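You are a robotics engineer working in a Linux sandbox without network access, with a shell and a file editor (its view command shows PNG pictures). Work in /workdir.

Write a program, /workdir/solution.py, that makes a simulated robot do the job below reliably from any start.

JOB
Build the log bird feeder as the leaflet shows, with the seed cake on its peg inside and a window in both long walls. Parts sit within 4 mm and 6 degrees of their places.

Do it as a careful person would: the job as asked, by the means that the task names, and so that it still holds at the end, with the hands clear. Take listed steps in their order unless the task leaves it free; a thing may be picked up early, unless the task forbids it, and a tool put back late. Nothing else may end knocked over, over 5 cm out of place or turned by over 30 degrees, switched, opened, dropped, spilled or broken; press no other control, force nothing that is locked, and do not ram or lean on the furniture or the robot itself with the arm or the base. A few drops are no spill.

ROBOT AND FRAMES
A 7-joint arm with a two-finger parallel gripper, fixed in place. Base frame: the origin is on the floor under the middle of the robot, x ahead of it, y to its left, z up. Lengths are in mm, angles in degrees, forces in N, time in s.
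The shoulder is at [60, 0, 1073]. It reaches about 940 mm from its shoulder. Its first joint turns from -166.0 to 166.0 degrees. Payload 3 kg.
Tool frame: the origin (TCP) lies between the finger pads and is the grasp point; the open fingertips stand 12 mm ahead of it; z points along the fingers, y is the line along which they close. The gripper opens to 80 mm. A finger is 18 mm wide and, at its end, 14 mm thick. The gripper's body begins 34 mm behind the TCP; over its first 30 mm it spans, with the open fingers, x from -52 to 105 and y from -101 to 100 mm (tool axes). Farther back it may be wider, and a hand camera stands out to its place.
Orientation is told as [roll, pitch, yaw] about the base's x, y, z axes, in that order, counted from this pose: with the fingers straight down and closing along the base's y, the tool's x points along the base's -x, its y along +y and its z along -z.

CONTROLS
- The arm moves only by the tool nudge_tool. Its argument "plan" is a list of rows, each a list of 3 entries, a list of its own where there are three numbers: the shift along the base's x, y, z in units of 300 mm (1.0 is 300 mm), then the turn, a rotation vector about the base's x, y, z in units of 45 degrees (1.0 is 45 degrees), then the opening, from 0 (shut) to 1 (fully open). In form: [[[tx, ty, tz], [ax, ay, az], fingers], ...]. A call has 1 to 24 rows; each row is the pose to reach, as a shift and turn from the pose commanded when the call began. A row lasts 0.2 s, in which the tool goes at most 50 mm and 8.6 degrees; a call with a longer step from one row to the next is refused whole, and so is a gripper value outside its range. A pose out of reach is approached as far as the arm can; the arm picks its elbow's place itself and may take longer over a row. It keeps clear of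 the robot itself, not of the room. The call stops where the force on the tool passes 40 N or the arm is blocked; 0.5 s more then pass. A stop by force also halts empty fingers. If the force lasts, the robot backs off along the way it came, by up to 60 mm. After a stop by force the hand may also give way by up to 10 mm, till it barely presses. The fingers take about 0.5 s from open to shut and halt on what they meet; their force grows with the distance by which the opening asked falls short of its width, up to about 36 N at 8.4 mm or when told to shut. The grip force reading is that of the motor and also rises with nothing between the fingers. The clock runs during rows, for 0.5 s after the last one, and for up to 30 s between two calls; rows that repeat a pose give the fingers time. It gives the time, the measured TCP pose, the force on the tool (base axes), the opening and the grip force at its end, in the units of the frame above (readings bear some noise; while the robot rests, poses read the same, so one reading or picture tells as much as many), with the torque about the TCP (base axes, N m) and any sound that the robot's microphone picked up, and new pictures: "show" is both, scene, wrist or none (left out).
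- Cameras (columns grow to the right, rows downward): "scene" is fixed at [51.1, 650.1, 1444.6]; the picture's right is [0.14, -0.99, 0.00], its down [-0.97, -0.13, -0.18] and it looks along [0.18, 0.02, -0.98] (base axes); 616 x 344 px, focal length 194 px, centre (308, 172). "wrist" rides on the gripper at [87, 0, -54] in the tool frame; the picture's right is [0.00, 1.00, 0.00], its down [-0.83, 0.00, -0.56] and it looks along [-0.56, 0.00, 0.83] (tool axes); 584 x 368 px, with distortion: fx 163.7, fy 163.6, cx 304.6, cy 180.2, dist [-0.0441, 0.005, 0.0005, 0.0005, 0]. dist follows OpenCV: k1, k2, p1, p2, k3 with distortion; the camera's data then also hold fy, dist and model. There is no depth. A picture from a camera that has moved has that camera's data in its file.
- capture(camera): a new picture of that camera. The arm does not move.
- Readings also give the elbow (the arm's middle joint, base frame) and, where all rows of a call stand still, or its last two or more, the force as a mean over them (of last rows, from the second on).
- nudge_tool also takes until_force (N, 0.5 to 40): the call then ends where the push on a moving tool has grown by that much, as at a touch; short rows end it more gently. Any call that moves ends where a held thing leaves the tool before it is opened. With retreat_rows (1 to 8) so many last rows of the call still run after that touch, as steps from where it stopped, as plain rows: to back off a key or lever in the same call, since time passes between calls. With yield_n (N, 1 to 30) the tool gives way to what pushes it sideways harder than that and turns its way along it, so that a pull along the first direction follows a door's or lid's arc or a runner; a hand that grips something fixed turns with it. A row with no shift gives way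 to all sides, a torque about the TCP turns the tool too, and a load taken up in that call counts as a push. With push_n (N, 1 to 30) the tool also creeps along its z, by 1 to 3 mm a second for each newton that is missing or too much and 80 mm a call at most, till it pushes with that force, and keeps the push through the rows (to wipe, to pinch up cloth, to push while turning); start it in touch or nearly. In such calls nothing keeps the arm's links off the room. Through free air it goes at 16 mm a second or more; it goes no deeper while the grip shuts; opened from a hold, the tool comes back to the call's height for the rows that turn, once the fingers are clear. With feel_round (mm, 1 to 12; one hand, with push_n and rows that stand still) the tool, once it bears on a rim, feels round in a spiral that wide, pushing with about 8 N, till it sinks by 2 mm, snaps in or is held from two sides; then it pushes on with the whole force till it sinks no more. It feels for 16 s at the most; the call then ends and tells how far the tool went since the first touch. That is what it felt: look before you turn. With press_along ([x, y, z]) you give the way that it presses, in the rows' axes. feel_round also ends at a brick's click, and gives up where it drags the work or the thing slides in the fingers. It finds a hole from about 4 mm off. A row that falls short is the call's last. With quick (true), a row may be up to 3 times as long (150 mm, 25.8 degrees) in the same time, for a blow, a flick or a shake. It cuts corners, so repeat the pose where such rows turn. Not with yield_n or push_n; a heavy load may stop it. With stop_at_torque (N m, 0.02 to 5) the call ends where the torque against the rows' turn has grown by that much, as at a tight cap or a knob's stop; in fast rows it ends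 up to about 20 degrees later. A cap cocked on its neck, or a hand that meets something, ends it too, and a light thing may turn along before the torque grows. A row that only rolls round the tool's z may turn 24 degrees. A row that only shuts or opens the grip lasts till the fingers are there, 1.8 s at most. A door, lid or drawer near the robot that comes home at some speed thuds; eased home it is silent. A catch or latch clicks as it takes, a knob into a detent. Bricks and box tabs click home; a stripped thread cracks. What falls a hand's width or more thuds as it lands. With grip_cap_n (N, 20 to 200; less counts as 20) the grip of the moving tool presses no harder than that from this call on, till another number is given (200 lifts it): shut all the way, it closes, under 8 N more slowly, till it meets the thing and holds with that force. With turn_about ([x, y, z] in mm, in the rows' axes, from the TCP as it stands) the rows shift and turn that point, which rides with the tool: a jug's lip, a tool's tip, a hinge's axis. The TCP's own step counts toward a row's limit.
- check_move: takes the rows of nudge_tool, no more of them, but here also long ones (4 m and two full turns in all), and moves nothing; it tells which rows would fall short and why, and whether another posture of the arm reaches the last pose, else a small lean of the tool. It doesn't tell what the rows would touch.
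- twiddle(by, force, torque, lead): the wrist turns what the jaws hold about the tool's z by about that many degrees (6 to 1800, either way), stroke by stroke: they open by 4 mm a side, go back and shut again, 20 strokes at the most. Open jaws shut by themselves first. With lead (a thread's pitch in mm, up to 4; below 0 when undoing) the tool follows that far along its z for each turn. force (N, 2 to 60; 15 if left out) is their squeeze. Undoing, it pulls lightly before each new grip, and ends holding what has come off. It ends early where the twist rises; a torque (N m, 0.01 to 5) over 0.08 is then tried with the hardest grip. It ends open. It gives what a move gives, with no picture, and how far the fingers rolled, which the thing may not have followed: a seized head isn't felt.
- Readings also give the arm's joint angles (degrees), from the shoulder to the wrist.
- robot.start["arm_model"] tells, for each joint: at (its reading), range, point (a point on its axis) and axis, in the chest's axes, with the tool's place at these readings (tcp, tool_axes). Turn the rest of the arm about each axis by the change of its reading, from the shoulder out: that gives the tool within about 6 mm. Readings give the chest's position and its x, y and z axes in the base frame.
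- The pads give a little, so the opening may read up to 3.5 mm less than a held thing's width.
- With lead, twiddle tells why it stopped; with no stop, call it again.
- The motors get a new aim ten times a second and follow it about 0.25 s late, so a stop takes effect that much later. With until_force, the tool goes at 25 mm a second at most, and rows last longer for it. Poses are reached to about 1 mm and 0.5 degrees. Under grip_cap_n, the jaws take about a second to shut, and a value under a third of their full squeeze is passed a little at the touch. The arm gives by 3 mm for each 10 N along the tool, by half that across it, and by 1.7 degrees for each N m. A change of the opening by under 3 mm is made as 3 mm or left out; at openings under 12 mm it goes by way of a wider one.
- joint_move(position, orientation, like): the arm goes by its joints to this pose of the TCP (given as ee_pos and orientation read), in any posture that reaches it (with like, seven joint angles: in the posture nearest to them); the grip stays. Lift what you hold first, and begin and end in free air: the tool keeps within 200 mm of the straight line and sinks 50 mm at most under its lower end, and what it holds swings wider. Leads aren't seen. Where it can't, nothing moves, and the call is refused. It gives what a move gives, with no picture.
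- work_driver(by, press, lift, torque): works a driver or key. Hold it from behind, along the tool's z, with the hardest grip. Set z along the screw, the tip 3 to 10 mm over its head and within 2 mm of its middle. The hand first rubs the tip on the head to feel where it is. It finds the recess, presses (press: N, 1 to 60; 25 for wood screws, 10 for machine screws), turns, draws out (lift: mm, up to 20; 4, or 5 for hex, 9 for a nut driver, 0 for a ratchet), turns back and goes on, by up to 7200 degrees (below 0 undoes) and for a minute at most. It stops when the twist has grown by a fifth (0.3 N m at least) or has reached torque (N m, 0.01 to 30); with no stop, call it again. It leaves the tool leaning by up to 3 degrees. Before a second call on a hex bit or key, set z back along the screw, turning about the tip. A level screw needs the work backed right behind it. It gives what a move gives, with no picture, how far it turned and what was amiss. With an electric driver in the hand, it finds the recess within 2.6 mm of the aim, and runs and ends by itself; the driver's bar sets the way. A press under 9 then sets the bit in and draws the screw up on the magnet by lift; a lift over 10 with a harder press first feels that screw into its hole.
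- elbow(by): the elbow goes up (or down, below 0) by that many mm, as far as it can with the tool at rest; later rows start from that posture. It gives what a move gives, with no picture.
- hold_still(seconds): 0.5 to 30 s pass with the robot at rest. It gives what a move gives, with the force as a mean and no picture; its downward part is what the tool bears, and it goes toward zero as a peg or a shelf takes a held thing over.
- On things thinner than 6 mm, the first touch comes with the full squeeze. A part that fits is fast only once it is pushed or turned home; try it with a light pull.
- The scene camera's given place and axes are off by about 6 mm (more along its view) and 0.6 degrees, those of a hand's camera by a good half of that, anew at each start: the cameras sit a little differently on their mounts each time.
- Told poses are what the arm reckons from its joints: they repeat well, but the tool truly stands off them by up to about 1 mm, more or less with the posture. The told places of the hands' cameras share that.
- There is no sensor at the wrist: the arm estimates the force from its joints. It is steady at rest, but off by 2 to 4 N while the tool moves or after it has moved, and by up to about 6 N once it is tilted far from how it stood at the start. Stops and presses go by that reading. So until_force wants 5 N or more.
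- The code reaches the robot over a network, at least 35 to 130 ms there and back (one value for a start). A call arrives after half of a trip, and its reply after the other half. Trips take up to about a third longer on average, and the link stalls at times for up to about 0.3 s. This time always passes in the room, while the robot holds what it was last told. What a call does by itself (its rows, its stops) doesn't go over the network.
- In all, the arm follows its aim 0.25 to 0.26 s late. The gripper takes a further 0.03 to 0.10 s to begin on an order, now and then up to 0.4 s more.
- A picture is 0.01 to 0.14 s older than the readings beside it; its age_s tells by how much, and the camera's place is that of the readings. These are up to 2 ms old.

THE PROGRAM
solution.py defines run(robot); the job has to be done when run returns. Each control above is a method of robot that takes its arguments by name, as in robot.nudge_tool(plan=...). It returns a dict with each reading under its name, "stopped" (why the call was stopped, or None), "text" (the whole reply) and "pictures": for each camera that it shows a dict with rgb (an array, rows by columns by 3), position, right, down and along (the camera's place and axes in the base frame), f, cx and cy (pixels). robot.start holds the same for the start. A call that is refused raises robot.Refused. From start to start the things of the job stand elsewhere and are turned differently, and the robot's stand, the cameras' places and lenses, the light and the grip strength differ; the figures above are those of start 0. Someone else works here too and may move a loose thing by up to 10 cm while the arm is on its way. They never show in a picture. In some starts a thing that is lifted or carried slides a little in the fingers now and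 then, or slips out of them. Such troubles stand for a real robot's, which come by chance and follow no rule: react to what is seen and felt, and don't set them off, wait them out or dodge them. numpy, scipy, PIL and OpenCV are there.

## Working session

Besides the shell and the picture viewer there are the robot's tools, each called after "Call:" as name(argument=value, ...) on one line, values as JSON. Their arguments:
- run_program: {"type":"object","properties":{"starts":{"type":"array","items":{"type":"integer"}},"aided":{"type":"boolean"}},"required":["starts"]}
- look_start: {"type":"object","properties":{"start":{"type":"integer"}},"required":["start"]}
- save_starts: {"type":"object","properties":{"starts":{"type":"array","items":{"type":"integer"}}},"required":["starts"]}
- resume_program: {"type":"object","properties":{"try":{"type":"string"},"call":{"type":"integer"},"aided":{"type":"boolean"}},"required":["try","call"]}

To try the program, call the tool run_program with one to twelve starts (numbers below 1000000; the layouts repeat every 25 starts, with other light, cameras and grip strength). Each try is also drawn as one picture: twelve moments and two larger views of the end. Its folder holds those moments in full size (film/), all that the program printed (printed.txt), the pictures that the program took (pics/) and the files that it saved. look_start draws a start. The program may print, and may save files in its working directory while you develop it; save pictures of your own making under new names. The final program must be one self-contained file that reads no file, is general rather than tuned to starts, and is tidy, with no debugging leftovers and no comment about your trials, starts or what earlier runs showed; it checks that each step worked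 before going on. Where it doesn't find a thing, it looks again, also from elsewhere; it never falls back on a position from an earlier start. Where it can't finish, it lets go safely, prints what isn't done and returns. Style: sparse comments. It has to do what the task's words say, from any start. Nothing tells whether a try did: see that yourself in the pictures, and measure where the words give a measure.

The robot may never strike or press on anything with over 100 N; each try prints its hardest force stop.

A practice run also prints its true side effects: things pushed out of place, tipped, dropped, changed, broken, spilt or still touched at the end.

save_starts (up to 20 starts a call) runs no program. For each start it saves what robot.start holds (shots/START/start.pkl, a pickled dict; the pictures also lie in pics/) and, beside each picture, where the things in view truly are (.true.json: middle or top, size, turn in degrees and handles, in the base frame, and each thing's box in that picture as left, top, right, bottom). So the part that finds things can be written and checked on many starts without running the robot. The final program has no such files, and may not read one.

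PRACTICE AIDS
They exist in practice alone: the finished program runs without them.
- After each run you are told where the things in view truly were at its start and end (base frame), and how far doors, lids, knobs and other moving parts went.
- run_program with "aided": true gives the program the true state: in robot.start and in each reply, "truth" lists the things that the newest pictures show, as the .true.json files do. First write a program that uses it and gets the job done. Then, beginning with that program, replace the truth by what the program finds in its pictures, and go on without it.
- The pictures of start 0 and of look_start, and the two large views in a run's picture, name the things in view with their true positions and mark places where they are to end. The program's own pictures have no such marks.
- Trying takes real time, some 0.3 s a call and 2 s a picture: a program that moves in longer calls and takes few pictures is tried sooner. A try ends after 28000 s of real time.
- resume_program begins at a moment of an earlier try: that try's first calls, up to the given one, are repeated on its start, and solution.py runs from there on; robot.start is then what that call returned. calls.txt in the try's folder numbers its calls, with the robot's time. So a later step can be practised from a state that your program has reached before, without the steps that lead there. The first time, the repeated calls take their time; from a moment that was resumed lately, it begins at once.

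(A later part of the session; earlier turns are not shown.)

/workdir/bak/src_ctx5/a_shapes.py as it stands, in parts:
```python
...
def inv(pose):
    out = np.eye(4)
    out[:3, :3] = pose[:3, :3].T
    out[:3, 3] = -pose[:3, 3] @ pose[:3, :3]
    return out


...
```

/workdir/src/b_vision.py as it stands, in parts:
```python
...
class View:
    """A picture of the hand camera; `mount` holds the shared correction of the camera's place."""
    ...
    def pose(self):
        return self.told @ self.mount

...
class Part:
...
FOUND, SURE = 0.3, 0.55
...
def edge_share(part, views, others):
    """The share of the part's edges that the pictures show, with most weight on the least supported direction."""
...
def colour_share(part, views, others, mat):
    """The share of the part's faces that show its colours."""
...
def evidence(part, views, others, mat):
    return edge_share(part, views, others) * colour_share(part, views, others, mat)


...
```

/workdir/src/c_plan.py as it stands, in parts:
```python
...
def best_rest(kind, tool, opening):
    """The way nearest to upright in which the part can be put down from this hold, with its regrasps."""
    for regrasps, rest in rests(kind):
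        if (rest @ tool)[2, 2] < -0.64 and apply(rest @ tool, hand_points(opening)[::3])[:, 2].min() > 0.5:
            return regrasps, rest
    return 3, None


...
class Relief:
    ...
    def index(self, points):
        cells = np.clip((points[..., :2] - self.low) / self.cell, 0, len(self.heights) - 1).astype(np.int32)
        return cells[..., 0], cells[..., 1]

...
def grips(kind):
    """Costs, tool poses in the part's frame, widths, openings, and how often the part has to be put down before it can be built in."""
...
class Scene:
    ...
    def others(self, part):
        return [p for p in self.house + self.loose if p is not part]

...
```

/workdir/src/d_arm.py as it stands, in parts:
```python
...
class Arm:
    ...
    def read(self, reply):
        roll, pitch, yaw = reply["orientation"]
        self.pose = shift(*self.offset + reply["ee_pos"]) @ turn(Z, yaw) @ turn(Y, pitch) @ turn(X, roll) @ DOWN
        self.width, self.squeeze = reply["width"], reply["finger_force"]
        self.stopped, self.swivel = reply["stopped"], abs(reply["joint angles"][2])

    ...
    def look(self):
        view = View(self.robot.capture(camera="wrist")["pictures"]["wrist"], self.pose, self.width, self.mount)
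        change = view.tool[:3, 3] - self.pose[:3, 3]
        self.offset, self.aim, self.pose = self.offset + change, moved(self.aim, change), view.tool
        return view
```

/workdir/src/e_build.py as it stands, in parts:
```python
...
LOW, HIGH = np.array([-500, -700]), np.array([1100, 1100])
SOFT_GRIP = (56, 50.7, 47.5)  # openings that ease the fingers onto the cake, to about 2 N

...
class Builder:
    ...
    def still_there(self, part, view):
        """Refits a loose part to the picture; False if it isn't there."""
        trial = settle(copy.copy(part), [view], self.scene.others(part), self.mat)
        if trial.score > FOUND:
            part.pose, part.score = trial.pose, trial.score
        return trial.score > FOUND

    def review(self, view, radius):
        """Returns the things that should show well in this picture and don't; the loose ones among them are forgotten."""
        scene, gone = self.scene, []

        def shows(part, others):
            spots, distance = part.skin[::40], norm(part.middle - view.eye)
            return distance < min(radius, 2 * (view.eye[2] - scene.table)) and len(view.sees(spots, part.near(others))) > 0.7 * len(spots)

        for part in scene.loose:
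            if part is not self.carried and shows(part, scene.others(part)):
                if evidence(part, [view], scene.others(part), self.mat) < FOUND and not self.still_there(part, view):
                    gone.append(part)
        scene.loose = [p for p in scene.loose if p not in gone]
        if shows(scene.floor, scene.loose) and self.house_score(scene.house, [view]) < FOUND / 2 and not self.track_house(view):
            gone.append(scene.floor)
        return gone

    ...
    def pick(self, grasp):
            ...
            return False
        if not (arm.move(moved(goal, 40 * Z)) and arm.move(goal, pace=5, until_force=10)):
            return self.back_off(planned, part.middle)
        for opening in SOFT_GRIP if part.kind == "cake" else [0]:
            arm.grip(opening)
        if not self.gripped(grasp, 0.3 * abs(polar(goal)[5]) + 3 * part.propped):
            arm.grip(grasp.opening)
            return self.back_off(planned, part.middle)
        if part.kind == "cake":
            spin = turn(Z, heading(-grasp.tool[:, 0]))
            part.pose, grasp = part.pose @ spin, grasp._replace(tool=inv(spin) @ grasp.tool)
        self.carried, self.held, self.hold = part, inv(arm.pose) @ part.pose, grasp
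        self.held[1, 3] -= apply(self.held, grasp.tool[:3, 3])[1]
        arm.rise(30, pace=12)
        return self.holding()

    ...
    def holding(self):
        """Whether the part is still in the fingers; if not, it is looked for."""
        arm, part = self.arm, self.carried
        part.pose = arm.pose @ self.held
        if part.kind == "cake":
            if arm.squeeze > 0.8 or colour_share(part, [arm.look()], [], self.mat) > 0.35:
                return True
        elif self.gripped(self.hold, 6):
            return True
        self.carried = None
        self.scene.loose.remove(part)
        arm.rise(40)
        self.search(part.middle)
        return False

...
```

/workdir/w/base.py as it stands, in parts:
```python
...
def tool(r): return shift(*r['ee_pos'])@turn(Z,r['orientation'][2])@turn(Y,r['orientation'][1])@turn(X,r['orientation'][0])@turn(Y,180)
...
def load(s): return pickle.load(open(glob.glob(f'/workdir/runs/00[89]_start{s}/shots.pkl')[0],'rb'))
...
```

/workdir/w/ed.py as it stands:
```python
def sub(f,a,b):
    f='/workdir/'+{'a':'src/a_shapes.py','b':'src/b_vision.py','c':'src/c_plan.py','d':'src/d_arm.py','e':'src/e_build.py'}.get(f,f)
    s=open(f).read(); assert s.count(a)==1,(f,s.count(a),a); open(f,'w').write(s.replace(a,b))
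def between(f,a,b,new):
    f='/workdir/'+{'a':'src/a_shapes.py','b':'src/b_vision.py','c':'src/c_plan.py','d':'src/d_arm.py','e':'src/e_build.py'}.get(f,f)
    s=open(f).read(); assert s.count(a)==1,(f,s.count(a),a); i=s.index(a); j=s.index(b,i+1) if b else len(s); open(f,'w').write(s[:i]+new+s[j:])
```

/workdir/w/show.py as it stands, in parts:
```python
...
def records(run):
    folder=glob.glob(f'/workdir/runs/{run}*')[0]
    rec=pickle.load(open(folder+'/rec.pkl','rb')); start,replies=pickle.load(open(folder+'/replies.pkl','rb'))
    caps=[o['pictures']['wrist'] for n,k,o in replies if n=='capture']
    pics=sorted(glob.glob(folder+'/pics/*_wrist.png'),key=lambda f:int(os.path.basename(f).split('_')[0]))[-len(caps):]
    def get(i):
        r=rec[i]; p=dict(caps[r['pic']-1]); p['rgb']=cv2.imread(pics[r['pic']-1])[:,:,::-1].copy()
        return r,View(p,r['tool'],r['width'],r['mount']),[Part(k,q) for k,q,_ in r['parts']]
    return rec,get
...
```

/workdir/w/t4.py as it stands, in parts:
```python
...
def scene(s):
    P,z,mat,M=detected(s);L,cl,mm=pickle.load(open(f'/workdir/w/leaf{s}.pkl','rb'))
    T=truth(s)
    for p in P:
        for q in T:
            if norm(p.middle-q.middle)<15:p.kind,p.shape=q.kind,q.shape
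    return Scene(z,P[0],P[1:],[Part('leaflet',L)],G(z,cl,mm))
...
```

```bash
cd /workdir; for s in 152 153; do grep -v 'there\|STOP\|straighten' runs/032_start$s/log.txt | cut -c16-330; done
```

```text
56.0>55.9/0.1 50.7>51.0/0.1 47.5>48.1/0.1 47.5>48.1/0.2 46.8>48.1/0.0 46.8>48.1/0.1 46.1>45.0/0.0 45.4>45.0/0.1 45.4>45.0/0.2 44.7>45.0/0.1 44.0>45.0/0.0 44.0>45.0/0.0 43.3>45.0/0.1 50.7>51.0/0.1 47.5>48.1/0.1 45.8>45.0/0.0 45.8>45.0/0.0 50.7>51.0/0.0 47.5>48.1/0.1 46.2>48.1/0.1 46.2>48.1/0.0 80.0>80.1/0.1
TRY 56.0>55.9/0.0 50.2>49.9/0.1 47.0>47.6/1.7 47.0>47.6/1.7 47.0>47.6/2.0 47.0>47.6/1.3 47.0>47.6/1.3
TRY 56.0>55.4/0.2 49.7>49.9/1.2 46.5>46.8/1.1 46.5>46.5/1.4 46.5>46.5/1.4 46.5>46.5/1.3 46.5>46.8/1.7
TRY 56.0>55.9/0.2 50.2>49.9/0.4 47.0>47.3/0.0! 47.3>46.8/0.1 47.3>47.6/2.3 47.3>47.6/2.7 47.3>47.6/1.2
TRY 56.0>55.6/0.1 49.7>49.9/0.6 46.5>46.8/1.6 46.8>46.8/2.3 46.8>46.8/2.9 46.8>46.5/1.7 46.8>46.8/1.5
TRY 56.0>55.6/0.0 50.2>50.7/0.1 47.0>47.3/2.0 47.0>47.6/2.2 47.0>47.3/1.9 47.0>47.3/2.2 47.0>47.3/1.5
TRY 56.0>56.2/0.1 49.7>49.7/1.3 46.5>46.3/1.8! 46.5>46.3/2.2 46.5>46.3/1.8 46.5>46.3/0.9 46.5>46.3/1.8
TRY 56.0>55.4/0.1 50.2>50.4/0.1 47.0>46.8/1.6! 46.8>46.8/1.6 46.8>46.8/1.6 46.8>47.1/1.6 46.8>46.8/1.6
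TRY 56.0>55.9/0.1 49.7>49.9/0.3 46.5>46.5/1.9! 46.5>46.5/1.8 46.5>46.5/1.5 46.5>46.5/0.6 46.5>46.5/1.5
TRY 56.0>55.6/0.1 50.2>50.7/0.0 47.0>47.1/1.3! 47.0>47.3/1.5 47.0>47.3/1.7 47.0>47.3/1.8 47.0>47.1/1.0
TRY 56.0>56.2/0.0 49.7>50.2/0.0 46.5>46.8/1.8 46.5>46.8/2.1 46.5>47.1/2.1 46.5>46.8/1.1 46.5>47.1/2.0
TRY 56.0>55.9/0.0 50.2>49.9/0.0 47.0>47.6/1.8 47.6>47.6/1.9 47.6>47.6/1.6 47.6>47.6/1.9 47.6>47.3/1.2
TRY 56.0>56.4/0.1 49.7>49.7/0.4 46.5>47.1/1.9 47.1>47.1/1.6 47.1>47.1/1.5 47.1>47.3/2.7 47.1>47.1/1.4
TRY 56.0>55.9/0.0 50.2>49.9/0.0 47.0>47.3/1.8 47.0>47.1/1.2 47.0>47.1/0.7 47.0>47.1/1.0 47.0>47.3/0.9
TRY 56.0>56.2/0.1 49.7>49.7/0.6 46.5>46.3/2.0! 46.5>46.3/2.1 46.5>46.3/1.3 46.5>46.3/1.6 46.5>46.3/1.3
TRY 56.0>56.2/0.0 50.2>50.2/0.0 47.0>47.1/1.4! 47.1>47.1/1.5 47.1>47.1/1.6 47.1>47.1/1.4 47.1>47.1/1.3
TRY 56.0>56.2/0.0 49.7>50.2/0.0 46.5>46.8/1.5 46.8>46.8/1.4 46.8>46.8/1.0 46.8>46.8/1.7 46.8>46.8/0.6
TRY 56.0>55.6/0.1 50.2>50.7/0.1 47.0>47.3/1.6 47.0>47.3/1.3 47.0>47.3/0.8 47.0>47.3/1.5 47.0>47.3/1.2
TRY 56.0>56.4/0.0 49.7>49.7/1.0 46.5>46.3/1.4! 46.5>46.0/0.8 46.5>46.3/0.7 46.5>46.0/1.4 46.5>46.3/1.2
TRY 56.0>56.2/0.1 50.2>50.2/0.1 47.0>46.8/1.0! 46.8>46.8/1.2 46.8>46.8/1.3 46.8>46.8/1.3 46.8>46.8/1.0
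TRY 56.0>55.9/0.1 49.7>49.9/0.1 46.5>45.8/2.4! 45.8>40.3/9.6 45.8>46.3/1.2 45.8>46.3/1.8 45.8>46.5/1.2
TRY 56.0>55.6/0.1 50.2>50.7/0.0 47.0>47.1/0.6 47.0>47.1/1.4 47.0>47.1/1.1 47.0>47.1/1.7 47.0>47.1/1.1
TRY 56.0>56.2/0.1 49.7>50.2/0.1 46.5>46.5/1.2! 46.5>46.5/0.6 46.5>46.5/1.3 46.5>46.5/1.0 46.5>46.8/1.7
END pics 23
56.0>56.0/0.0 50.7>51.0/0.0 47.5>48.0/0.0 47.5>48.0/0.1 46.8>48.0/0.0 46.8>48.0/0.0 46.1>45.0/0.0 45.4>45.0/0.1 45.4>45.0/0.1 44.7>45.0/0.0 44.0>45.0/0.1 44.0>45.0/0.1 43.3>45.0/0.1 50.7>51.0/0.0 47.5>48.0/0.1 45.8>45.0/0.0 45.8>45.0/0.1 50.7>51.0/0.2 47.5>48.0/0.0 46.2>48.0/0.1 46.2>48.0/0.1 80.0>80.0/0.1
TRY 56.0>56.0/0.0 50.2>50.0/0.2 47.0>47.0/0.1 47.0>47.0/0.0 47.0>47.0/0.1 47.0>47.0/0.1 47.0>47.0/0.1
TRY 56.0>56.0/0.0 49.7>50.0/0.1 46.5>46.0/0.0 46.5>46.0/0.0 46.5>46.0/0.1 46.5>46.0/0.0 46.5>46.0/0.0
TRY 56.0>56.0/0.1 50.2>50.0/0.0 47.0>47.0/0.0 47.0>47.0/0.0 47.0>47.0/0.0 47.0>47.0/0.1 47.0>47.0/0.1
TRY 56.0>56.0/0.1 49.7>50.0/0.1 46.5>46.0/0.2 46.0>46.0/0.1 46.0>46.0/0.1 46.0>46.0/0.0 46.0>46.0/0.0
TRY 56.0>56.0/0.1 50.2>50.0/0.0 47.0>47.0/0.0 47.0>47.0/0.0 47.0>47.0/0.1 47.0>47.0/0.1 47.0>47.0/0.1
TRY 56.0>56.0/0.1 49.7>50.0/0.0 46.5>46.0/0.0 46.5>46.0/0.0 46.5>46.0/0.0 46.5>46.0/0.1 46.5>46.0/0.1
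TRY 56.0>56.0/0.0 50.2>50.0/0.1 47.0>47.0/0.2 47.0>47.0/0.1 47.0>47.0/0.1 47.0>47.0/0.1 47.0>47.0/0.1
TRY 56.0>56.0/0.1 49.7>50.0/0.1 46.5>46.0/0.2 46.0>46.0/0.1 46.0>46.0/0.1 46.0>46.0/0.2 46.0>46.0/0.0
TRY 56.0>56.0/0.2 50.2>50.0/0.0 47.0>47.0/0.1 47.0>47.0/0.1 47.0>47.0/0.1 47.0>47.0/0.0 47.0>47.0/0.1
TRY 56.0>56.0/0.1 49.7>50.0/0.0 46.5>46.0/0.1 46.5>46.0/0.0 46.5>46.0/0.0 46.5>46.0/0.1 46.5>46.0/0.1
TRY 56.0>56.0/0.1 50.2>50.0/0.0 47.0>47.0/0.0 47.0>47.0/0.1 47.0>47.0/0.0 47.0>47.0/0.0 47.0>47.0/0.0
TRY 56.0>56.0/0.3 49.7>50.0/0.0 46.5>46.0/0.1 46.0>46.0/0.0 46.0>46.0/0.0 46.0>46.0/0.0 46.0>46.0/0.1
TRY 56.0>56.0/0.1 50.2>50.0/0.0 47.0>47.0/0.1 47.0>47.0/0.1 47.0>47.0/0.1 47.0>47.0/0.0 47.0>47.0/0.1
TRY 56.0>56.0/0.1 49.7>50.0/0.1 46.5>46.0/0.0 46.5>46.0/0.0 46.5>46.0/0.0 46.5>46.0/0.1 46.5>46.0/0.0
TRY 56.0>56.0/0.0 50.2>50.0/0.0 47.0>47.0/0.0 47.0>47.0/0.0 47.0>47.0/0.0 47.0>47.0/0.0 47.0>47.0/0.1
TRY 56.0>56.0/0.1 49.7>50.0/0.0 46.5>46.0/0.1 46.0>46.0/0.1 46.0>46.0/0.0 46.0>46.0/0.1 46.0>46.0/0.0
TRY 56.0>56.0/0.0 50.2>50.0/0.1 47.0>47.0/0.1 47.0>47.0/0.0 47.0>47.0/0.1 47.0>47.0/0.1 47.0>47.0/0.0
TRY 56.0>56.0/0.1 49.7>50.0/0.1 46.5>46.0/0.0 46.5>46.0/0.1 46.5>46.0/0.0 46.5>46.0/0.1 46.5>46.0/0.1
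TRY 56.0>56.0/0.0 50.2>50.0/0.1 47.0>47.0/0.1 47.0>47.0/0.0 47.0>47.0/0.1 47.0>47.0/0.1 47.0>47.0/0.0
TRY 56.0>56.0/0.0 49.7>50.0/0.1 46.5>46.0/0.0 46.0>46.0/0.1 46.0>46.0/0.1 46.0>46.0/0.2 46.0>46.0/0.0
TRY 56.0>56.0/0.1 50.2>50.0/0.0 47.0>47.0/0.1 47.0>47.0/0.0 47.0>47.0/0.3 47.0>47.0/0.0 47.0>47.0/0.0
TRY 56.0>56.0/0.0 49.7>50.0/0.0 46.5>46.0/0.0 46.5>46.0/0.0 46.5>46.0/0.1 46.5>46.0/0.0 46.5>46.0/0.1
END pics 23
```

```bash
cd /workdir/w; python3 - <<'E'
from show import *
for f in sorted(glob.glob('/workdir/runs/031_*')):
    run=os.path.basename(f); rec,get=records(run)
    i=[k for k,r in enumerate(rec) if r['tag']=='held'][0]
    r,v,P=get(i); me=[p for p,(k,q,w) in zip(P,r['parts']) if w=='me'][0]
    out=[round(colour_share(me,[v],[],r['mat']),2)]
    if run[-3:] in('152','153'):
        st,R=pickle.load(open(f+'/replies.pkl','rb')); caps=[k+1 for k,(n,_,o) in enumerate(R) if n=='capture']
        for c in ((68,70) if run[-3:]=='152' else (69,71)):
            o=R[c-1][2]; p=dict(o['pictures']['wrist']); pics=sorted(glob.glob(f+'/pics/*_wrist.png'),key=lambda f:int(os.path.basename(f).split('_')[0]))[-len(caps):]
            p['rgb']=cv2.imread(pics[caps.index(c)])[:,:,::-1].copy(); v2=View(p,tool(R[c-2][2]),47,r['mount'])
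            out.append(round(colour_share(Part('cake',v2.tool@inv(v.tool)@me.pose),[v2],[],r['mat']),2))
    print(run,out)
E
awk '/SET ASIDE/{f=1} f' ../runs/031_start169/log.txt | cut -c1-220 | head -24; python3 show.py 031_start169 | tr '|' '\n' | grep -n gone | head -3;  python3 show.py 031_start155 | tr '|' '\n' | grep gone
```

```text
031_start152 [0.9, 0.36, 0.1]
031_start153 [0.89, 0.38, 0.21]
031_start155 [0.86]
031_start156 [0.9]
031_start157 [0.91]
031_start159 [0.84]
031_start161 [0.88]
031_start162 [0.85]
031_start165 [0.88]
031_start166 [0.91]
031_start169 [0.85]
031_start171 [0.86]
 167  281  634   SET ASIDE
 168  281  636   held 0.68 [ 0.55 -0.2  -0.66 -0.15 -0.04 -0.04] w 17.1
 170  285  648   held 0.51 [-1.31  0.1   0.48  0.11  0.13  0.  ] w 17.1
 175  290  660   there True gable 0.63 [ 0.79 -0.97 -0.    0.    0.   -0.39]
 175  290  660 pick notch-down log [370. 669. 752.] c2.9 at [-27.   0.  23.] dir [ 0.  0. -1.] close [0. 1. 0.] open 40
 177  294  666   there True notch-down log 0.81 [ 0.38 -0.6   0.   -0.   -0.   -0.02]
 177  294  666   there False gable 0.63 [0. 0. 0. 0. 0. 0.]
 177  294  666   GONE [('gable', array([304.12, 549.24, 764.53]))]
 177  294  666   SEARCH [('notch-up log', 1)] [304.12 549.24 764.53]
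 179  296  671    spotted 1 (260, 0.55, (0,)) [('gable', array([305., 550., 765.]), 0.72, array([-0., -0.,  1.]), False)]
 179  296  671   SEARCHED [('gable', array([305., 550., 765.]), 0.72, array([-0., -0.,  1.]), False)] missing []
 179  296  671   PICK FAILED 79.9
 179  296  672 pick notch-down log [371. 669. 752.] c2.9 at [-27.   0.  23.] dir [ 0.  0. -1.] close [0. 1. 0.] open 40
 181  299  676   there True notch-down log 0.80 [ 0.14  0.04  0.   -0.   -0.    0.03]
 181  299  676   there False gable 0.72 [0. 0. 0. 0. 0. 0.]
 181  299  676   GONE [('gable', array([304.62, 549.7 , 764.53]))]
 181  299  676   SEARCH [('notch-up log', 1)] [304.62 549.7  764.53]
 183  300  681    spotted 1 (260, 0.55, (0,)) [('gable', array([304., 549., 765.]), 0.72, array([-0., -0.,  1.]), False)]
 183  300  681   SEARCHED [('gable', array([304., 549., 765.]), 0.72, array([-0., -0.,  1.]), False)] missing []
 183  300  681   PICK FAILED 79.9
 183  300  681 pick notch-down log [371. 669. 752.] c2.9 at [-27.   0.  23.] dir [ 0.  0. -1.] close [0. 1. 0.] open 40
 185  304  686   there True notch-down log 0.80 [ 0.35 -0.05  0.    0.   -0.   -0.01]
 188  308  693   grip 17.5 41.1
 190  312  703 STOP stopped in row 12: the held thing left the tool; the commanded pose is now the measured one [510.1, 543.6, 841.3] [0.7, 0.5, -0.3] 0.0
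46: 45 gone  
50: 49 gone  
54: 53 gone  
 28 gone  
```

```bash
cd /workdir/w; K=1.5 N=1 C=0,330,0,584 python3 show.py 031_start169 45; cp a.png a1.png; K=1.5 N=1 C=0,330,0,584 python3 show.py 031_start155 28; python3 -c "
import cv2,numpy as np
cv2.imwrite('a.png',np.hstack([cv2.imread('a1.png'),cv2.imread('a.png')]))"; awk '$1>=188' ../runs/031_start169/log.txt | cut -c1-250 | head -20
```

```text
 188  308  693   grip 17.5 41.1
 190  312  703 STOP stopped in row 12: the held thing left the tool; the commanded pose is now the measured one [510.1, 543.6, 841.3] [0.7, 0.5, -0.3] 0.0
 190  312  703   TRAVEL FAILED [701.12  42.95 835.62  88.98  -0.2   -0.2 ] [704.76  50.38 841.45  52.82  -0.4   -0.3 ] [45.3, 43.6, 6.1, 89.0, -5.6, 47.2, -49.7] []
 191  313  704   SEARCH [('notch-up log', 1)] [503.39 568.6  831.08]
 193  315  709   there False gable 0.62 [0. 0. 0. 0. 0. 0.]
 193  315  709   GONE [('gable', array([427.65, 609.56, 764.53]))]
 193  315  712    spotted 1 (260, 0.55, (0,)) [('notch-up log', array([553., 630., 752.]), 0.65, array([0.  , 0.71, 0.71]), False)]
 199  327  742    spotted 4 (260, 0.4, (0, 25, 60, 95)) [('gable', array([427., 606., 765.]), 0.67, array([0., 0., 1.]), False)]
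 199  327  742   SEARCHED [('notch-up log', array([553., 630., 752.]), 0.65, array([0.  , 0.71, 0.71]), False), ('gable', array([427., 606., 765.]), 0.67, array([0., 0., 1.]), False)] missing []
 199  327  742 pick notch-down log [327. 709. 752.] c2.7 at [-27.   0.  20.] dir [ 0.  0. -1.] close [0. 1. 0.] open 40
 201  343  757   there True notch-down log 0.78 [ 0.04 -0.27 -0.   -0.    0.   -0.03]
 204  348  764   grip 17.5 40.7
 207  353  776   held 0.57 [ 0.31  0.04  0.27  0.19 -0.05  0.15] w 17.5
 207  353  776   house True [-0.66 -0.06  0.11 -0.    0.    0.05]
 207  353  776   slot [ 0.26 -0.19 -0.    0.   -0.    0.02]
 208  354  779   insert from [-0.66  0.09  9.1   0.09  0.05 -0.11]
 209  356  783      down [-0.67 -0.41  0.35  0.09 -0.05 -0.11] [0.6, -0.6, 2.9]
 209  356  783   inserted
 213  360  791   house True [-0.08 -0.14 -0.16 -0.   -0.   -0.05]
 213  360  791   slot [-0.27  0.14 -0.   -0.   -0.    0.02]
```

View /workdir/w/a.png

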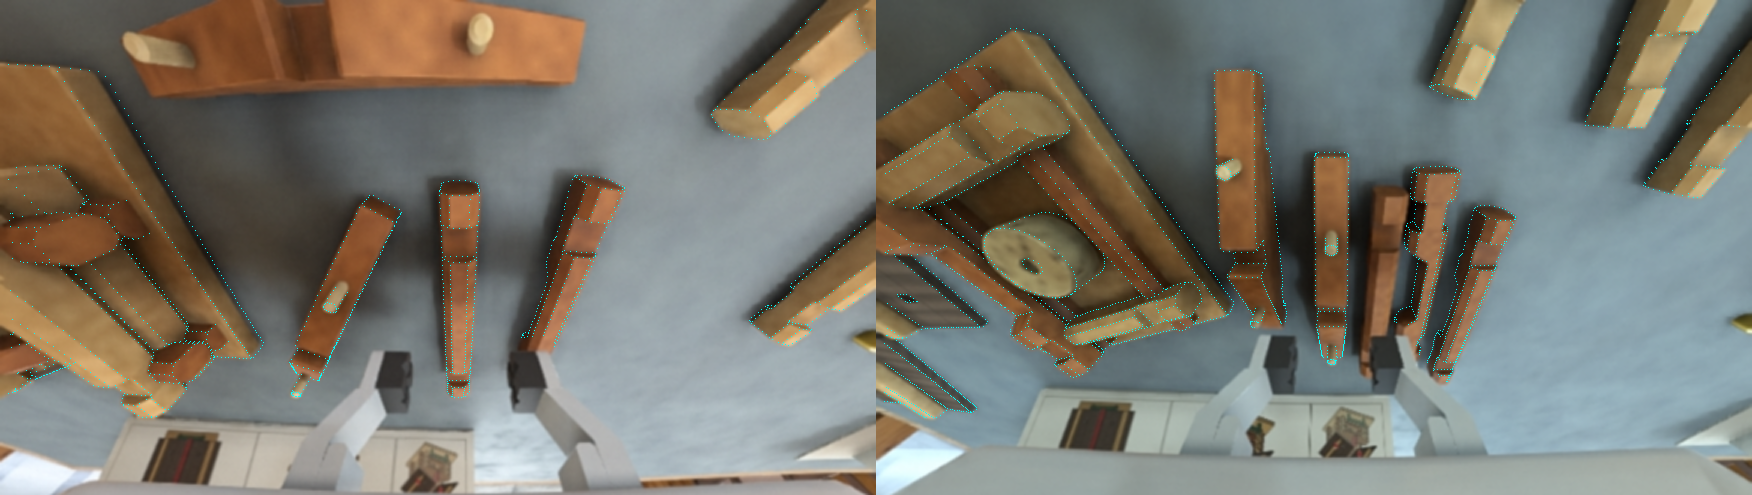

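```bash
cd /workdir/w; python3 - <<'E'
from ed import *
sub('e','SOFT_GRIP = (56, 50.7, 47.5)','SOFT_GRIP = (56, 50.2, 47.0)')
sub('e','colour_share(part, [arm.look()], [], self.mat) > 0.35','colour_share(part, [arm.look()], [], self.mat) > 0.6')
sub('e','''        if part.kind == "cake":
            spin =''','''        if part.kind == "cake":
            arm.opening = min(arm.opening, arm.width + 1)
            spin =''')
sub('e','''                if evidence(part, [view], scene.others(part), self.mat) < FOUND and not self.still_there(part, view):
                    gone.append(part)
''','''                colours = colour_share(part, [view], scene.others(part), self.mat)
                if colours * edge_share(part, [view], scene.others(part)) < FOUND and not self.still_there(part, view) and colours < 0.55:
                    gone.append(part)
''')
E
cat > st.py <<'E'
from show import *
import types
_m=types.ModuleType('sol'); _m.__dict__.update(globals()); sys.modules['sol']=_m
def scene_at(run,i,step):
    folder=glob.glob(f'/workdir/runs/{run}*')[0]; rec=pickle.load(open(folder+'/rec.pkl','rb')); r=rec[i]
    sc=pickle.load(open(f'{folder}/cp_{step}.pkl','rb'))['scene']; old=sc.house
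    sc.house=[Part(k,q) for k,q,w in r['parts'] if w=='house']; sc.loose=[Part(k,q) for k,q,w in r['parts'] if w!='house']
    for p,o in zip(sc.house,old): p.step,p.slot=o.step,o.slot
    for p in sc.house+sc.loose: p.pose[:3,:3]=Rotation.from_matrix(p.pose[:3,:3]).as_matrix()
    me=[p for p,(k,q,w) in zip(sc.loose,[x for x in r['parts'] if x[2]!='house']) if w=='me']
    return sc,(me or [None])[0],r
def GD(t): return "at %s dir %s close %s" % (t[:3, 3].round(), t[:3, 2], t[:3, 1])
E
python3 - <<'E'
from st import *
sc,me,r=scene_at('031_start155',-1,2)
held=inv(r['tool'])@me.pose
print(GD(inv(held)),best_rest(me.kind,inv(held),28))
c,t,w,o,d=grips(me.kind)
for k in range(5):
    idx=np.nonzero(d==k)[0]; print('detours',k,len(idx))
    if k>1:
        for i in idx[:14]: print('  %.1f'%c[i],GD(t[i]),w[i],o[i])
E
```

```text
at [-72.   7.  12.] dir [ 0.01 -1.   -0.  ] close [-0.  0. -1.] (2, array([[ 1.,  0.,  0.,  0.],
       [ 0.,  0., -1., 12.],
       [ 0.,  1.,  0.,  9.],
       [ 0.,  0.,  0.,  1.]]))
detours 0 264
detours 1 2258
detours 2 1416
  11.4 at [0. 5. 5.] dir [-0.71 -0.71 -0.  ] close [ 0.  0. -1.] 10.6 17
  11.4 at [0. 5. 5.] dir [-0.71 -0.71 -0.  ] close [ 0. -0.  1.] 10.6 17
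  11.4 at [0. 5. 5.] dir [ 0.71 -0.71 -0.  ] close [ 0.  0. -1.] 10.6 17
  11.4 at [0. 5. 5.] dir [ 0.71 -0.71 -0.  ] close [ 0. -0.  1.] 10.6 17
  11.4 at [ 0. -5.  5.] dir [-0.71  0.71 -0.  ] close [0. 0. 1.] 10.6 17
  11.4 at [ 0. -5.  5.] dir [-0.71  0.71 -0.  ] close [ 0. -0. -1.] 10.6 17
  11.4 at [ 0. -5.  5.] dir [ 0.71  0.71 -0.  ] close [0. 0. 1.] 10.6 17
  11.4 at [ 0. -5.  5.] dir [ 0.71  0.71 -0.  ] close [ 0. -0. -1.] 10.6 17
  11.5 at [-9.  5.  5.] dir [-0.71 -0.71 -0.  ] close [ 0.  0. -1.] 10.6 17
  11.5 at [-9.  5.  5.] dir [-0.71 -0.71 -0.  ] close [ 0. -0.  1.] 10.6 17
  11.5 at [-9.  5.  5.] dir [ 0.71 -0.71 -0.  ] close [ 0.  0. -1.] 10.6 17
  11.5 at [-9.  5.  5.] dir [ 0.71 -0.71 -0.  ] close [ 0. -0.  1.] 10.6 17
  11.5 at [9. 5. 5.] dir [-0.71 -0.71 -0.  ] close [ 0.  0. -1.] 10.6 17
  11.5 at [9. 5. 5.] dir [-0.71 -0.71 -0.  ] close [ 0. -0.  1.] 10.6 17
detours 3 1800
  1.0 at [0. 5. 5.] dir [ 0. -1. -0.] close [ 0.  0. -1.] 10.6 17
  1.0 at [0. 5. 5.] dir [ 0. -1. -0.] close [ 0. -0.  1.] 10.6 17
  1.0 at [ 0. -5.  5.] dir [ 0.  1. -0.] close [0. 0. 1.] 10.6 17
  1.0 at [ 0. -5.  5.] dir [ 0.  1. -0.] close [ 0. -0. -1.] 10.6 17
  1.1 at [-9.  5.  5.] dir [ 0. -1. -0.] close [ 0.  0. -1.] 10.6 17
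  1.1 at [-9.  5.  5.] dir [ 0. -1. -0.] close [ 0. -0.  1.] 10.6 17
  1.1 at [9. 5. 5.] dir [ 0. -1. -0.] close [ 0.  0. -1.] 10.6 17
  1.1 at [9. 5. 5.] dir [ 0. -1. -0.] close [ 0. -0.  1.] 10.6 17
  1.1 at [-9. -5.  5.] dir [ 0.  1. -0.] close [0. 0. 1.] 10.6 17
  1.1 at [-9. -5.  5.] dir [ 0.  1. -0.] close [ 0. -0. -1.] 10.6 17
  1.1 at [ 9. -5.  5.] dir [ 0.  1. -0.] close [0. 0. 1.] 10.6 17
  1.1 at [ 9. -5.  5.] dir [ 0.  1. -0.] close [ 0. -0. -1.] 10.6 17
  1.3 at [-18.   5.   5.] dir [ 0. -1. -0.] close [ 0.  0. -1.] 10.6 17
  1.3 at [-18.   5.   5.] dir [ 0. -1. -0.] close [ 0. -0.  1.] 10.6 17
detours 4 0
```

```bash
cd /workdir; sed -n '/^class Relief/,/^def pinches/p' src/c_plan.py; grep -l check_move w/*.py runs/*/calls.txt 2>/dev/null | head; cat w/t6.py; python3 - <<'E'
import pickle
s=pickle.load(open('/workdir/shots/0/start.pkl','rb'))
print([ (j['range']) for j in s['arm_model']['joints']] if 'joints' in s['arm_model'] else s['arm_model'])
E
```

```text
class Relief:
    """The heights of everything on the table around a spot."""

    def __init__(self, clouds, table, centre, extent=300, cell=1.0):
        self.low, self.cell, self.widened = np.float32(centre[:2] - extent), cell, {}
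        self.heights = np.full((int(2 * extent / cell),) * 2, table, np.float32)
        points = np.vstack(clouds)
        points = points[(abs(points[:, :2] - centre[:2]) < extent - cell).all(1)]
        np.maximum.at(self.heights, self.index(points), np.float32(points[:, 2]))

    def index(self, points):
        cells = np.clip((points[..., :2] - self.low) / self.cell, 0, len(self.heights) - 1).astype(np.int32)
        return cells[..., 0], cells[..., 1]

    def room(self, poses, points, margin):
        """How far the points, carried by each pose, stay above the things widened by the margin."""
        if margin not in self.widened:
            x, y = np.meshgrid(*[np.arange(-(margin // self.cell), margin // self.cell + 1) * self.cell] * 2)
            self.widened[margin] = cv2.dilate(self.heights, np.uint8(np.hypot(x, y) <= margin))
        poses = np.float32(poses)
        world = np.float32(points) @ poses[:, :3, :3].transpose(0, 2, 1) + poses[:, None, :3, 3]
        return (world[..., 2] - self.widened[margin][self.index(world)]).min(1)

    def crowding(self, poses, opening, least=1.5):
        """A cost for how near the hand comes to things; infinite where it would touch."""
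        cost, points = strain(poses), hand_points(opening)
        for margin, price in ((least, np.inf), (3, 3), (6, 1)):
            open_ = np.nonzero(np.isfinite(cost))[0]
            cost[open_[self.room(poses[open_], points, margin) < margin - 0.1]] += price
        return cost


def pinches(kind, rest):
runs/007_start3/calls.txt
runs/014_start6/calls.txt
runs/023_start1/calls.txt
runs/023_start2/calls.txt
runs/023_start5/calls.txt
runs/023_start6/calls.txt
from base import *
for k in BUILD:
    t0=time.time(); c,p,w,o,d=grips(k); print(k,len(c),np.bincount(d),np.unique(w),'%.1fs'%(time.time()-t0))
    for dd in np.unique(d):
        i=np.nonzero(d==dd)[0][0]; print('   ',dd,'%.1f'%c[i],p[i][:3,3],p[i][:3,2],p[i][:3,1],w[i],o[i])
{'at': [106.32, -16.58, 6.59, 149.69, 2.58, 46.82, 110.85], 'range': [[-164.0, 164.0], [-99.0, 99.0], [-164.0, 164.0], [6.0, 174.0], [-164.0, 164.0], [-33.0, 179.0], [-209.0, 119.0]], 'point': [[60.0, 0.0, 0.0], [60.0, 0.0, 0.0], [85.3, -86.5, 302.9], [54.2, -13.8, 326.2], [-69.2, 299.2, 123.6], [-69.2, 299.2, 123.6], [-100.6, 381.4, 16.6]], 'axis': [[0.0, 0.0, 1.0], [-0.9597, -0.2811, 0.0], [0.0802, -0.2739, 0.9584], [-0.9224, -0.3848, -0.0328], [-0.2599, 0.6813, -0.6843], [-0.9343, -0.3564, 0.0001], [-0.0001, 0.0, -1.0]], 'slides': [False, False, False, False, False, False, False], 'tcp': [-100.6, 381.4, -83.4], 'tool_axes': [[-1.0, -0.0006, 0.0], [-0.0006, 1.0, 0.0], [-0.0001, 0.0, -1.0]]}
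```

```bash
cd /workdir; python3 - <<'E'
import pickle,glob
for f in ['runs/023_start1','runs/023_start2','runs/023_start5','runs/023_start6']:
    print(open(f+'/printed.txt').read()[:600]); 
    try: print(open(f+'/log.txt').read()[:900])
    except Exception as e: print(e)
    break
E
grep -h -B3 -A6 check_move w/*.py | head -30; grep -n check_move runs/023_start1/calls.txt | head -2 | cut -c1-300; grep -h -i 'would\|posture' runs/023_*/log.txt runs/014_*/*.txt runs/007_*/printed.txt | cut -c1-500 | sort | uniq | head -8
```

```text
1798287501.684567 1798287621.4680955

0 765 0 0 0 r 207.5 stretch 156 wr 208 
0 765 90 0 0 r 207.5 stretch 156 wr 208 
0 765 170 0 0 r 207.5 stretch 156 wr 208 
0 765 0 -20 0 r 230.0 stretch 163 wr 159 row 17: the arm would meet the robot's body; short by 9.0 mm
0 765 90 0 -12 r 222.5 stretch 155 wr 179 row 18: the arm would meet the robot's body; short by 5.0 mm
0 765 90 0 -24 r 245.0 stretch 174 wr 161 row 17: the arm would meet the robot's body; short by 3.0 mm
0 765 90 20 -12 r 222.5 stretch 159 wr 192 row 19: the arm would meet the robot's body; short by 5.0 mm
0 765 90 20 -24 r 245.0 stretch 169 wr 173 row 18: the arm would meet the robot's body; short by 3.0 mm
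0 765 90 -20 -24 r 237.5 stretch 164 wr 166 row 19: joint 4, 7 at its end (1 is at the shoulder); short 
0 765 -90 0 12 r 215.0 stretch 151 wr 172 row 18: the arm would meet the robot's body; short by 11.0 m
0 765 -90 0 24 r 237.5 stretch 171 wr 153 row 18: the
4:4 3.0 s check_move
5:5 3.1 s check_move
0 765 -90 0 12 r 215.0 stretch 151 wr 172 row 18: the arm would meet the robot's body; short by 11.0 m
0 765 -90 0 12 r 215.0 stretch 151 wr 172 row 18: the arm would meet the robot's body; short by 12.0 m
0 765 -90 0 24 r 237.5 stretch 171 wr 153 row 18: the arm would meet the robot's body; short by 7.0 mm
0 765 0 -20 0 r 230.0 stretch 163 wr 159 row 17: the arm would meet the robot's body; short by 9.0 mm
0 765 90 0 -12 r 222.5 stretch 155 wr 179 row 18: the arm would meet the robot's body; short by 5.0 mm
0 765 90 0 -24 r 245.0 stretch 174 wr 161 row 17: the arm would meet the robot's body; short by 3.0 mm
0 765 90 20 -12 r 222.5 stretch 159 wr 192 row 19: the arm would meet the robot's body; short by 5.0 mm
0 765 90 20 -24 r 245.0 stretch 169 wr 173 row 18: the arm would meet the robot's body; short by 3.0 mm
```

```bash
cd /workdir/w; grep -h -A7 'pick.*close \[.*0\.[1-4][0-9]*\] open' ../runs/031_*/log.txt ../runs/026_*/log.txt| grep -E 'pick|held|grip|there' | cut -c16-150 | head -40; grep -h -A7 'pick.* r-\?[1-9][0-9]* open' ../runs/026_*/log.txt| grep -E 'pick|held|grip|there' | cut -c16-150 | head -30
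```

```text
pick notch-down log [433. 398. 752.] c32.4 at [-72.   0.  26.] dir [ 0.17 -0.14 -0.98] close [ 0.02  0.99 -0.14] open 45
  there True notch-down log 0.74 [ 0.63 -0.11  0.    0.   -0.   -0.05]
  grip 17.2 39.0
  held 0.52 [-0.59 -2.23 -0.33 -0.76  0.49 -0.74] w 17.2
  held 0.60 [ 0.59 -0.09  0.46 -1.03 -0.63 -0.07] w 17.2
  there True notch-down log 0.70 [ 0.87 -0.66  0.    0.   -0.   -0.24]
pick notch-down log [401. 392. 752.] c2.7 at [-27.   0.  20.] dir [ 0.  0. -1.] close [0. 1. 0.] open 40
pick notch-up log [101. 823. 752.] c25.8 at [-45.   0.  23.] dir [ 0.    0.14 -0.99] close [ 0.   -0.99 -0.14] open 45
  there True notch-up log 0.74 [ 0.36  0.04 -0.    0.   -0.   -0.09]
  grip 17.3 28.9
  held 0.64 [ 0.15  1.05 -0.67  2.39 -0.04 -0.51] w 17.3
  held 0.61 [-0.12  0.3   0.05  0.66  0.05  0.03] w 17.3
  there True notch-up log 0.68 [-0.58  0.72  0.    0.    0.    0.21]
pick notch-up log [136. 477. 752.] c3.6 at [-36.   0.  20.] dir [ 0.  0. -1.] close [ 0. -1.  0.] open 40
pick short log [172. 826. 752.] c26.1 at [-27.   0.  26.] dir [ 0.17  0.14 -0.98] close [ 0.02 -0.99 -0.14] open 45
  there True short log 0.79 [ 0.21  0.19  0.    0.   -0.   -0.06]
  grip 16.9 43.6
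  held 0.66 [ 0.53  1.87  0.11  1.33 -0.25  0.63] w 16.9
  held 0.66 [-0.12  0.14  0.03  0.83  0.1   0.12] w 16.9
  there True short log 0.80 [ 0.53  1.27  0.    0.   -0.   -0.24]
pick short log [160. 753. 752.] c1.4 at [ 0.  0. 20.] dir [ 0.  0. -1.] close [ 0. -1.  0.] open 40
pick notch-up log [ 74. 831. 752.] c29.2 at [-36.   0.  23.] dir [ 0.   -0.26 -0.97] close [ 0.    0.97 -0.26] open 49
  there True notch-up log 0.64 [-0.24 -0.64  0.   -0.   -0.   -0.08]
  grip 17.4 33.9
  held 0.28 [ 0.01 -3.06  1.12 -0.99 -0.31 -1.19] w 17.4
  held 0.29 [ 0.11  0.15  0.38 -0.98 -0.4   0.45] w 17.4
pick gable [631. 577. 765.] c23.7 at [ 9.  0. 41.] dir [ 0.17 -0.14 -0.98] close [ 0.02  0.99 -0.14] open 45
  there True gable 0.47 [ 0.1   1.19 -0.   -0.   -0.   -0.12]
  grip 17.6 44.0
  held 0.27 [-0.37 -0.64  0.59 -2.7  -0.69  0.59] w 17.6
  held 0.34 [ 0.08 -1.78 -0.05 -2.04  0.13 -0.85] w 17.6
pick short log [174. 828. 753.] c26.6 x-36 z23 p10 r-8 open 45
  there True short log 0.79 [-0.08 -0.14  0.    0.    0.   -0.03]
  grip 17.4 34.3
  held 0.43 [-0.27  1.2   0.98  1.79 -0.35  1.42] w 17.4
  held 0.55 [-0.14  0.78 -0.04  2.38  0.18 -0.07] w 17.4
  there True short log 0.80 [-0.11  1.61  0.    0.    0.   -0.09]
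pick short log [159. 754. 753.] c1.4 x0 z20 p0 r0 open 40
pick gable [428. 610. 764.] c28.6 x-72 z20 p0 r-8 open 45
  there True gable 0.64 [-0.44 -0.33 -0.   -0.   -0.   -0.12]
  grip 17.8 21.8
  held 0.32 [ 5.41  2.4   8.5  -0.15 -9.31  1.97] w 17.8
  held 0.42 [ 0.72 -0.11  0.18 -0.52 -0.39  0.4 ] w 17.8
  there True gable 0.69 [-3.29 -3.75  0.   -0.   -0.   -2.02]
```

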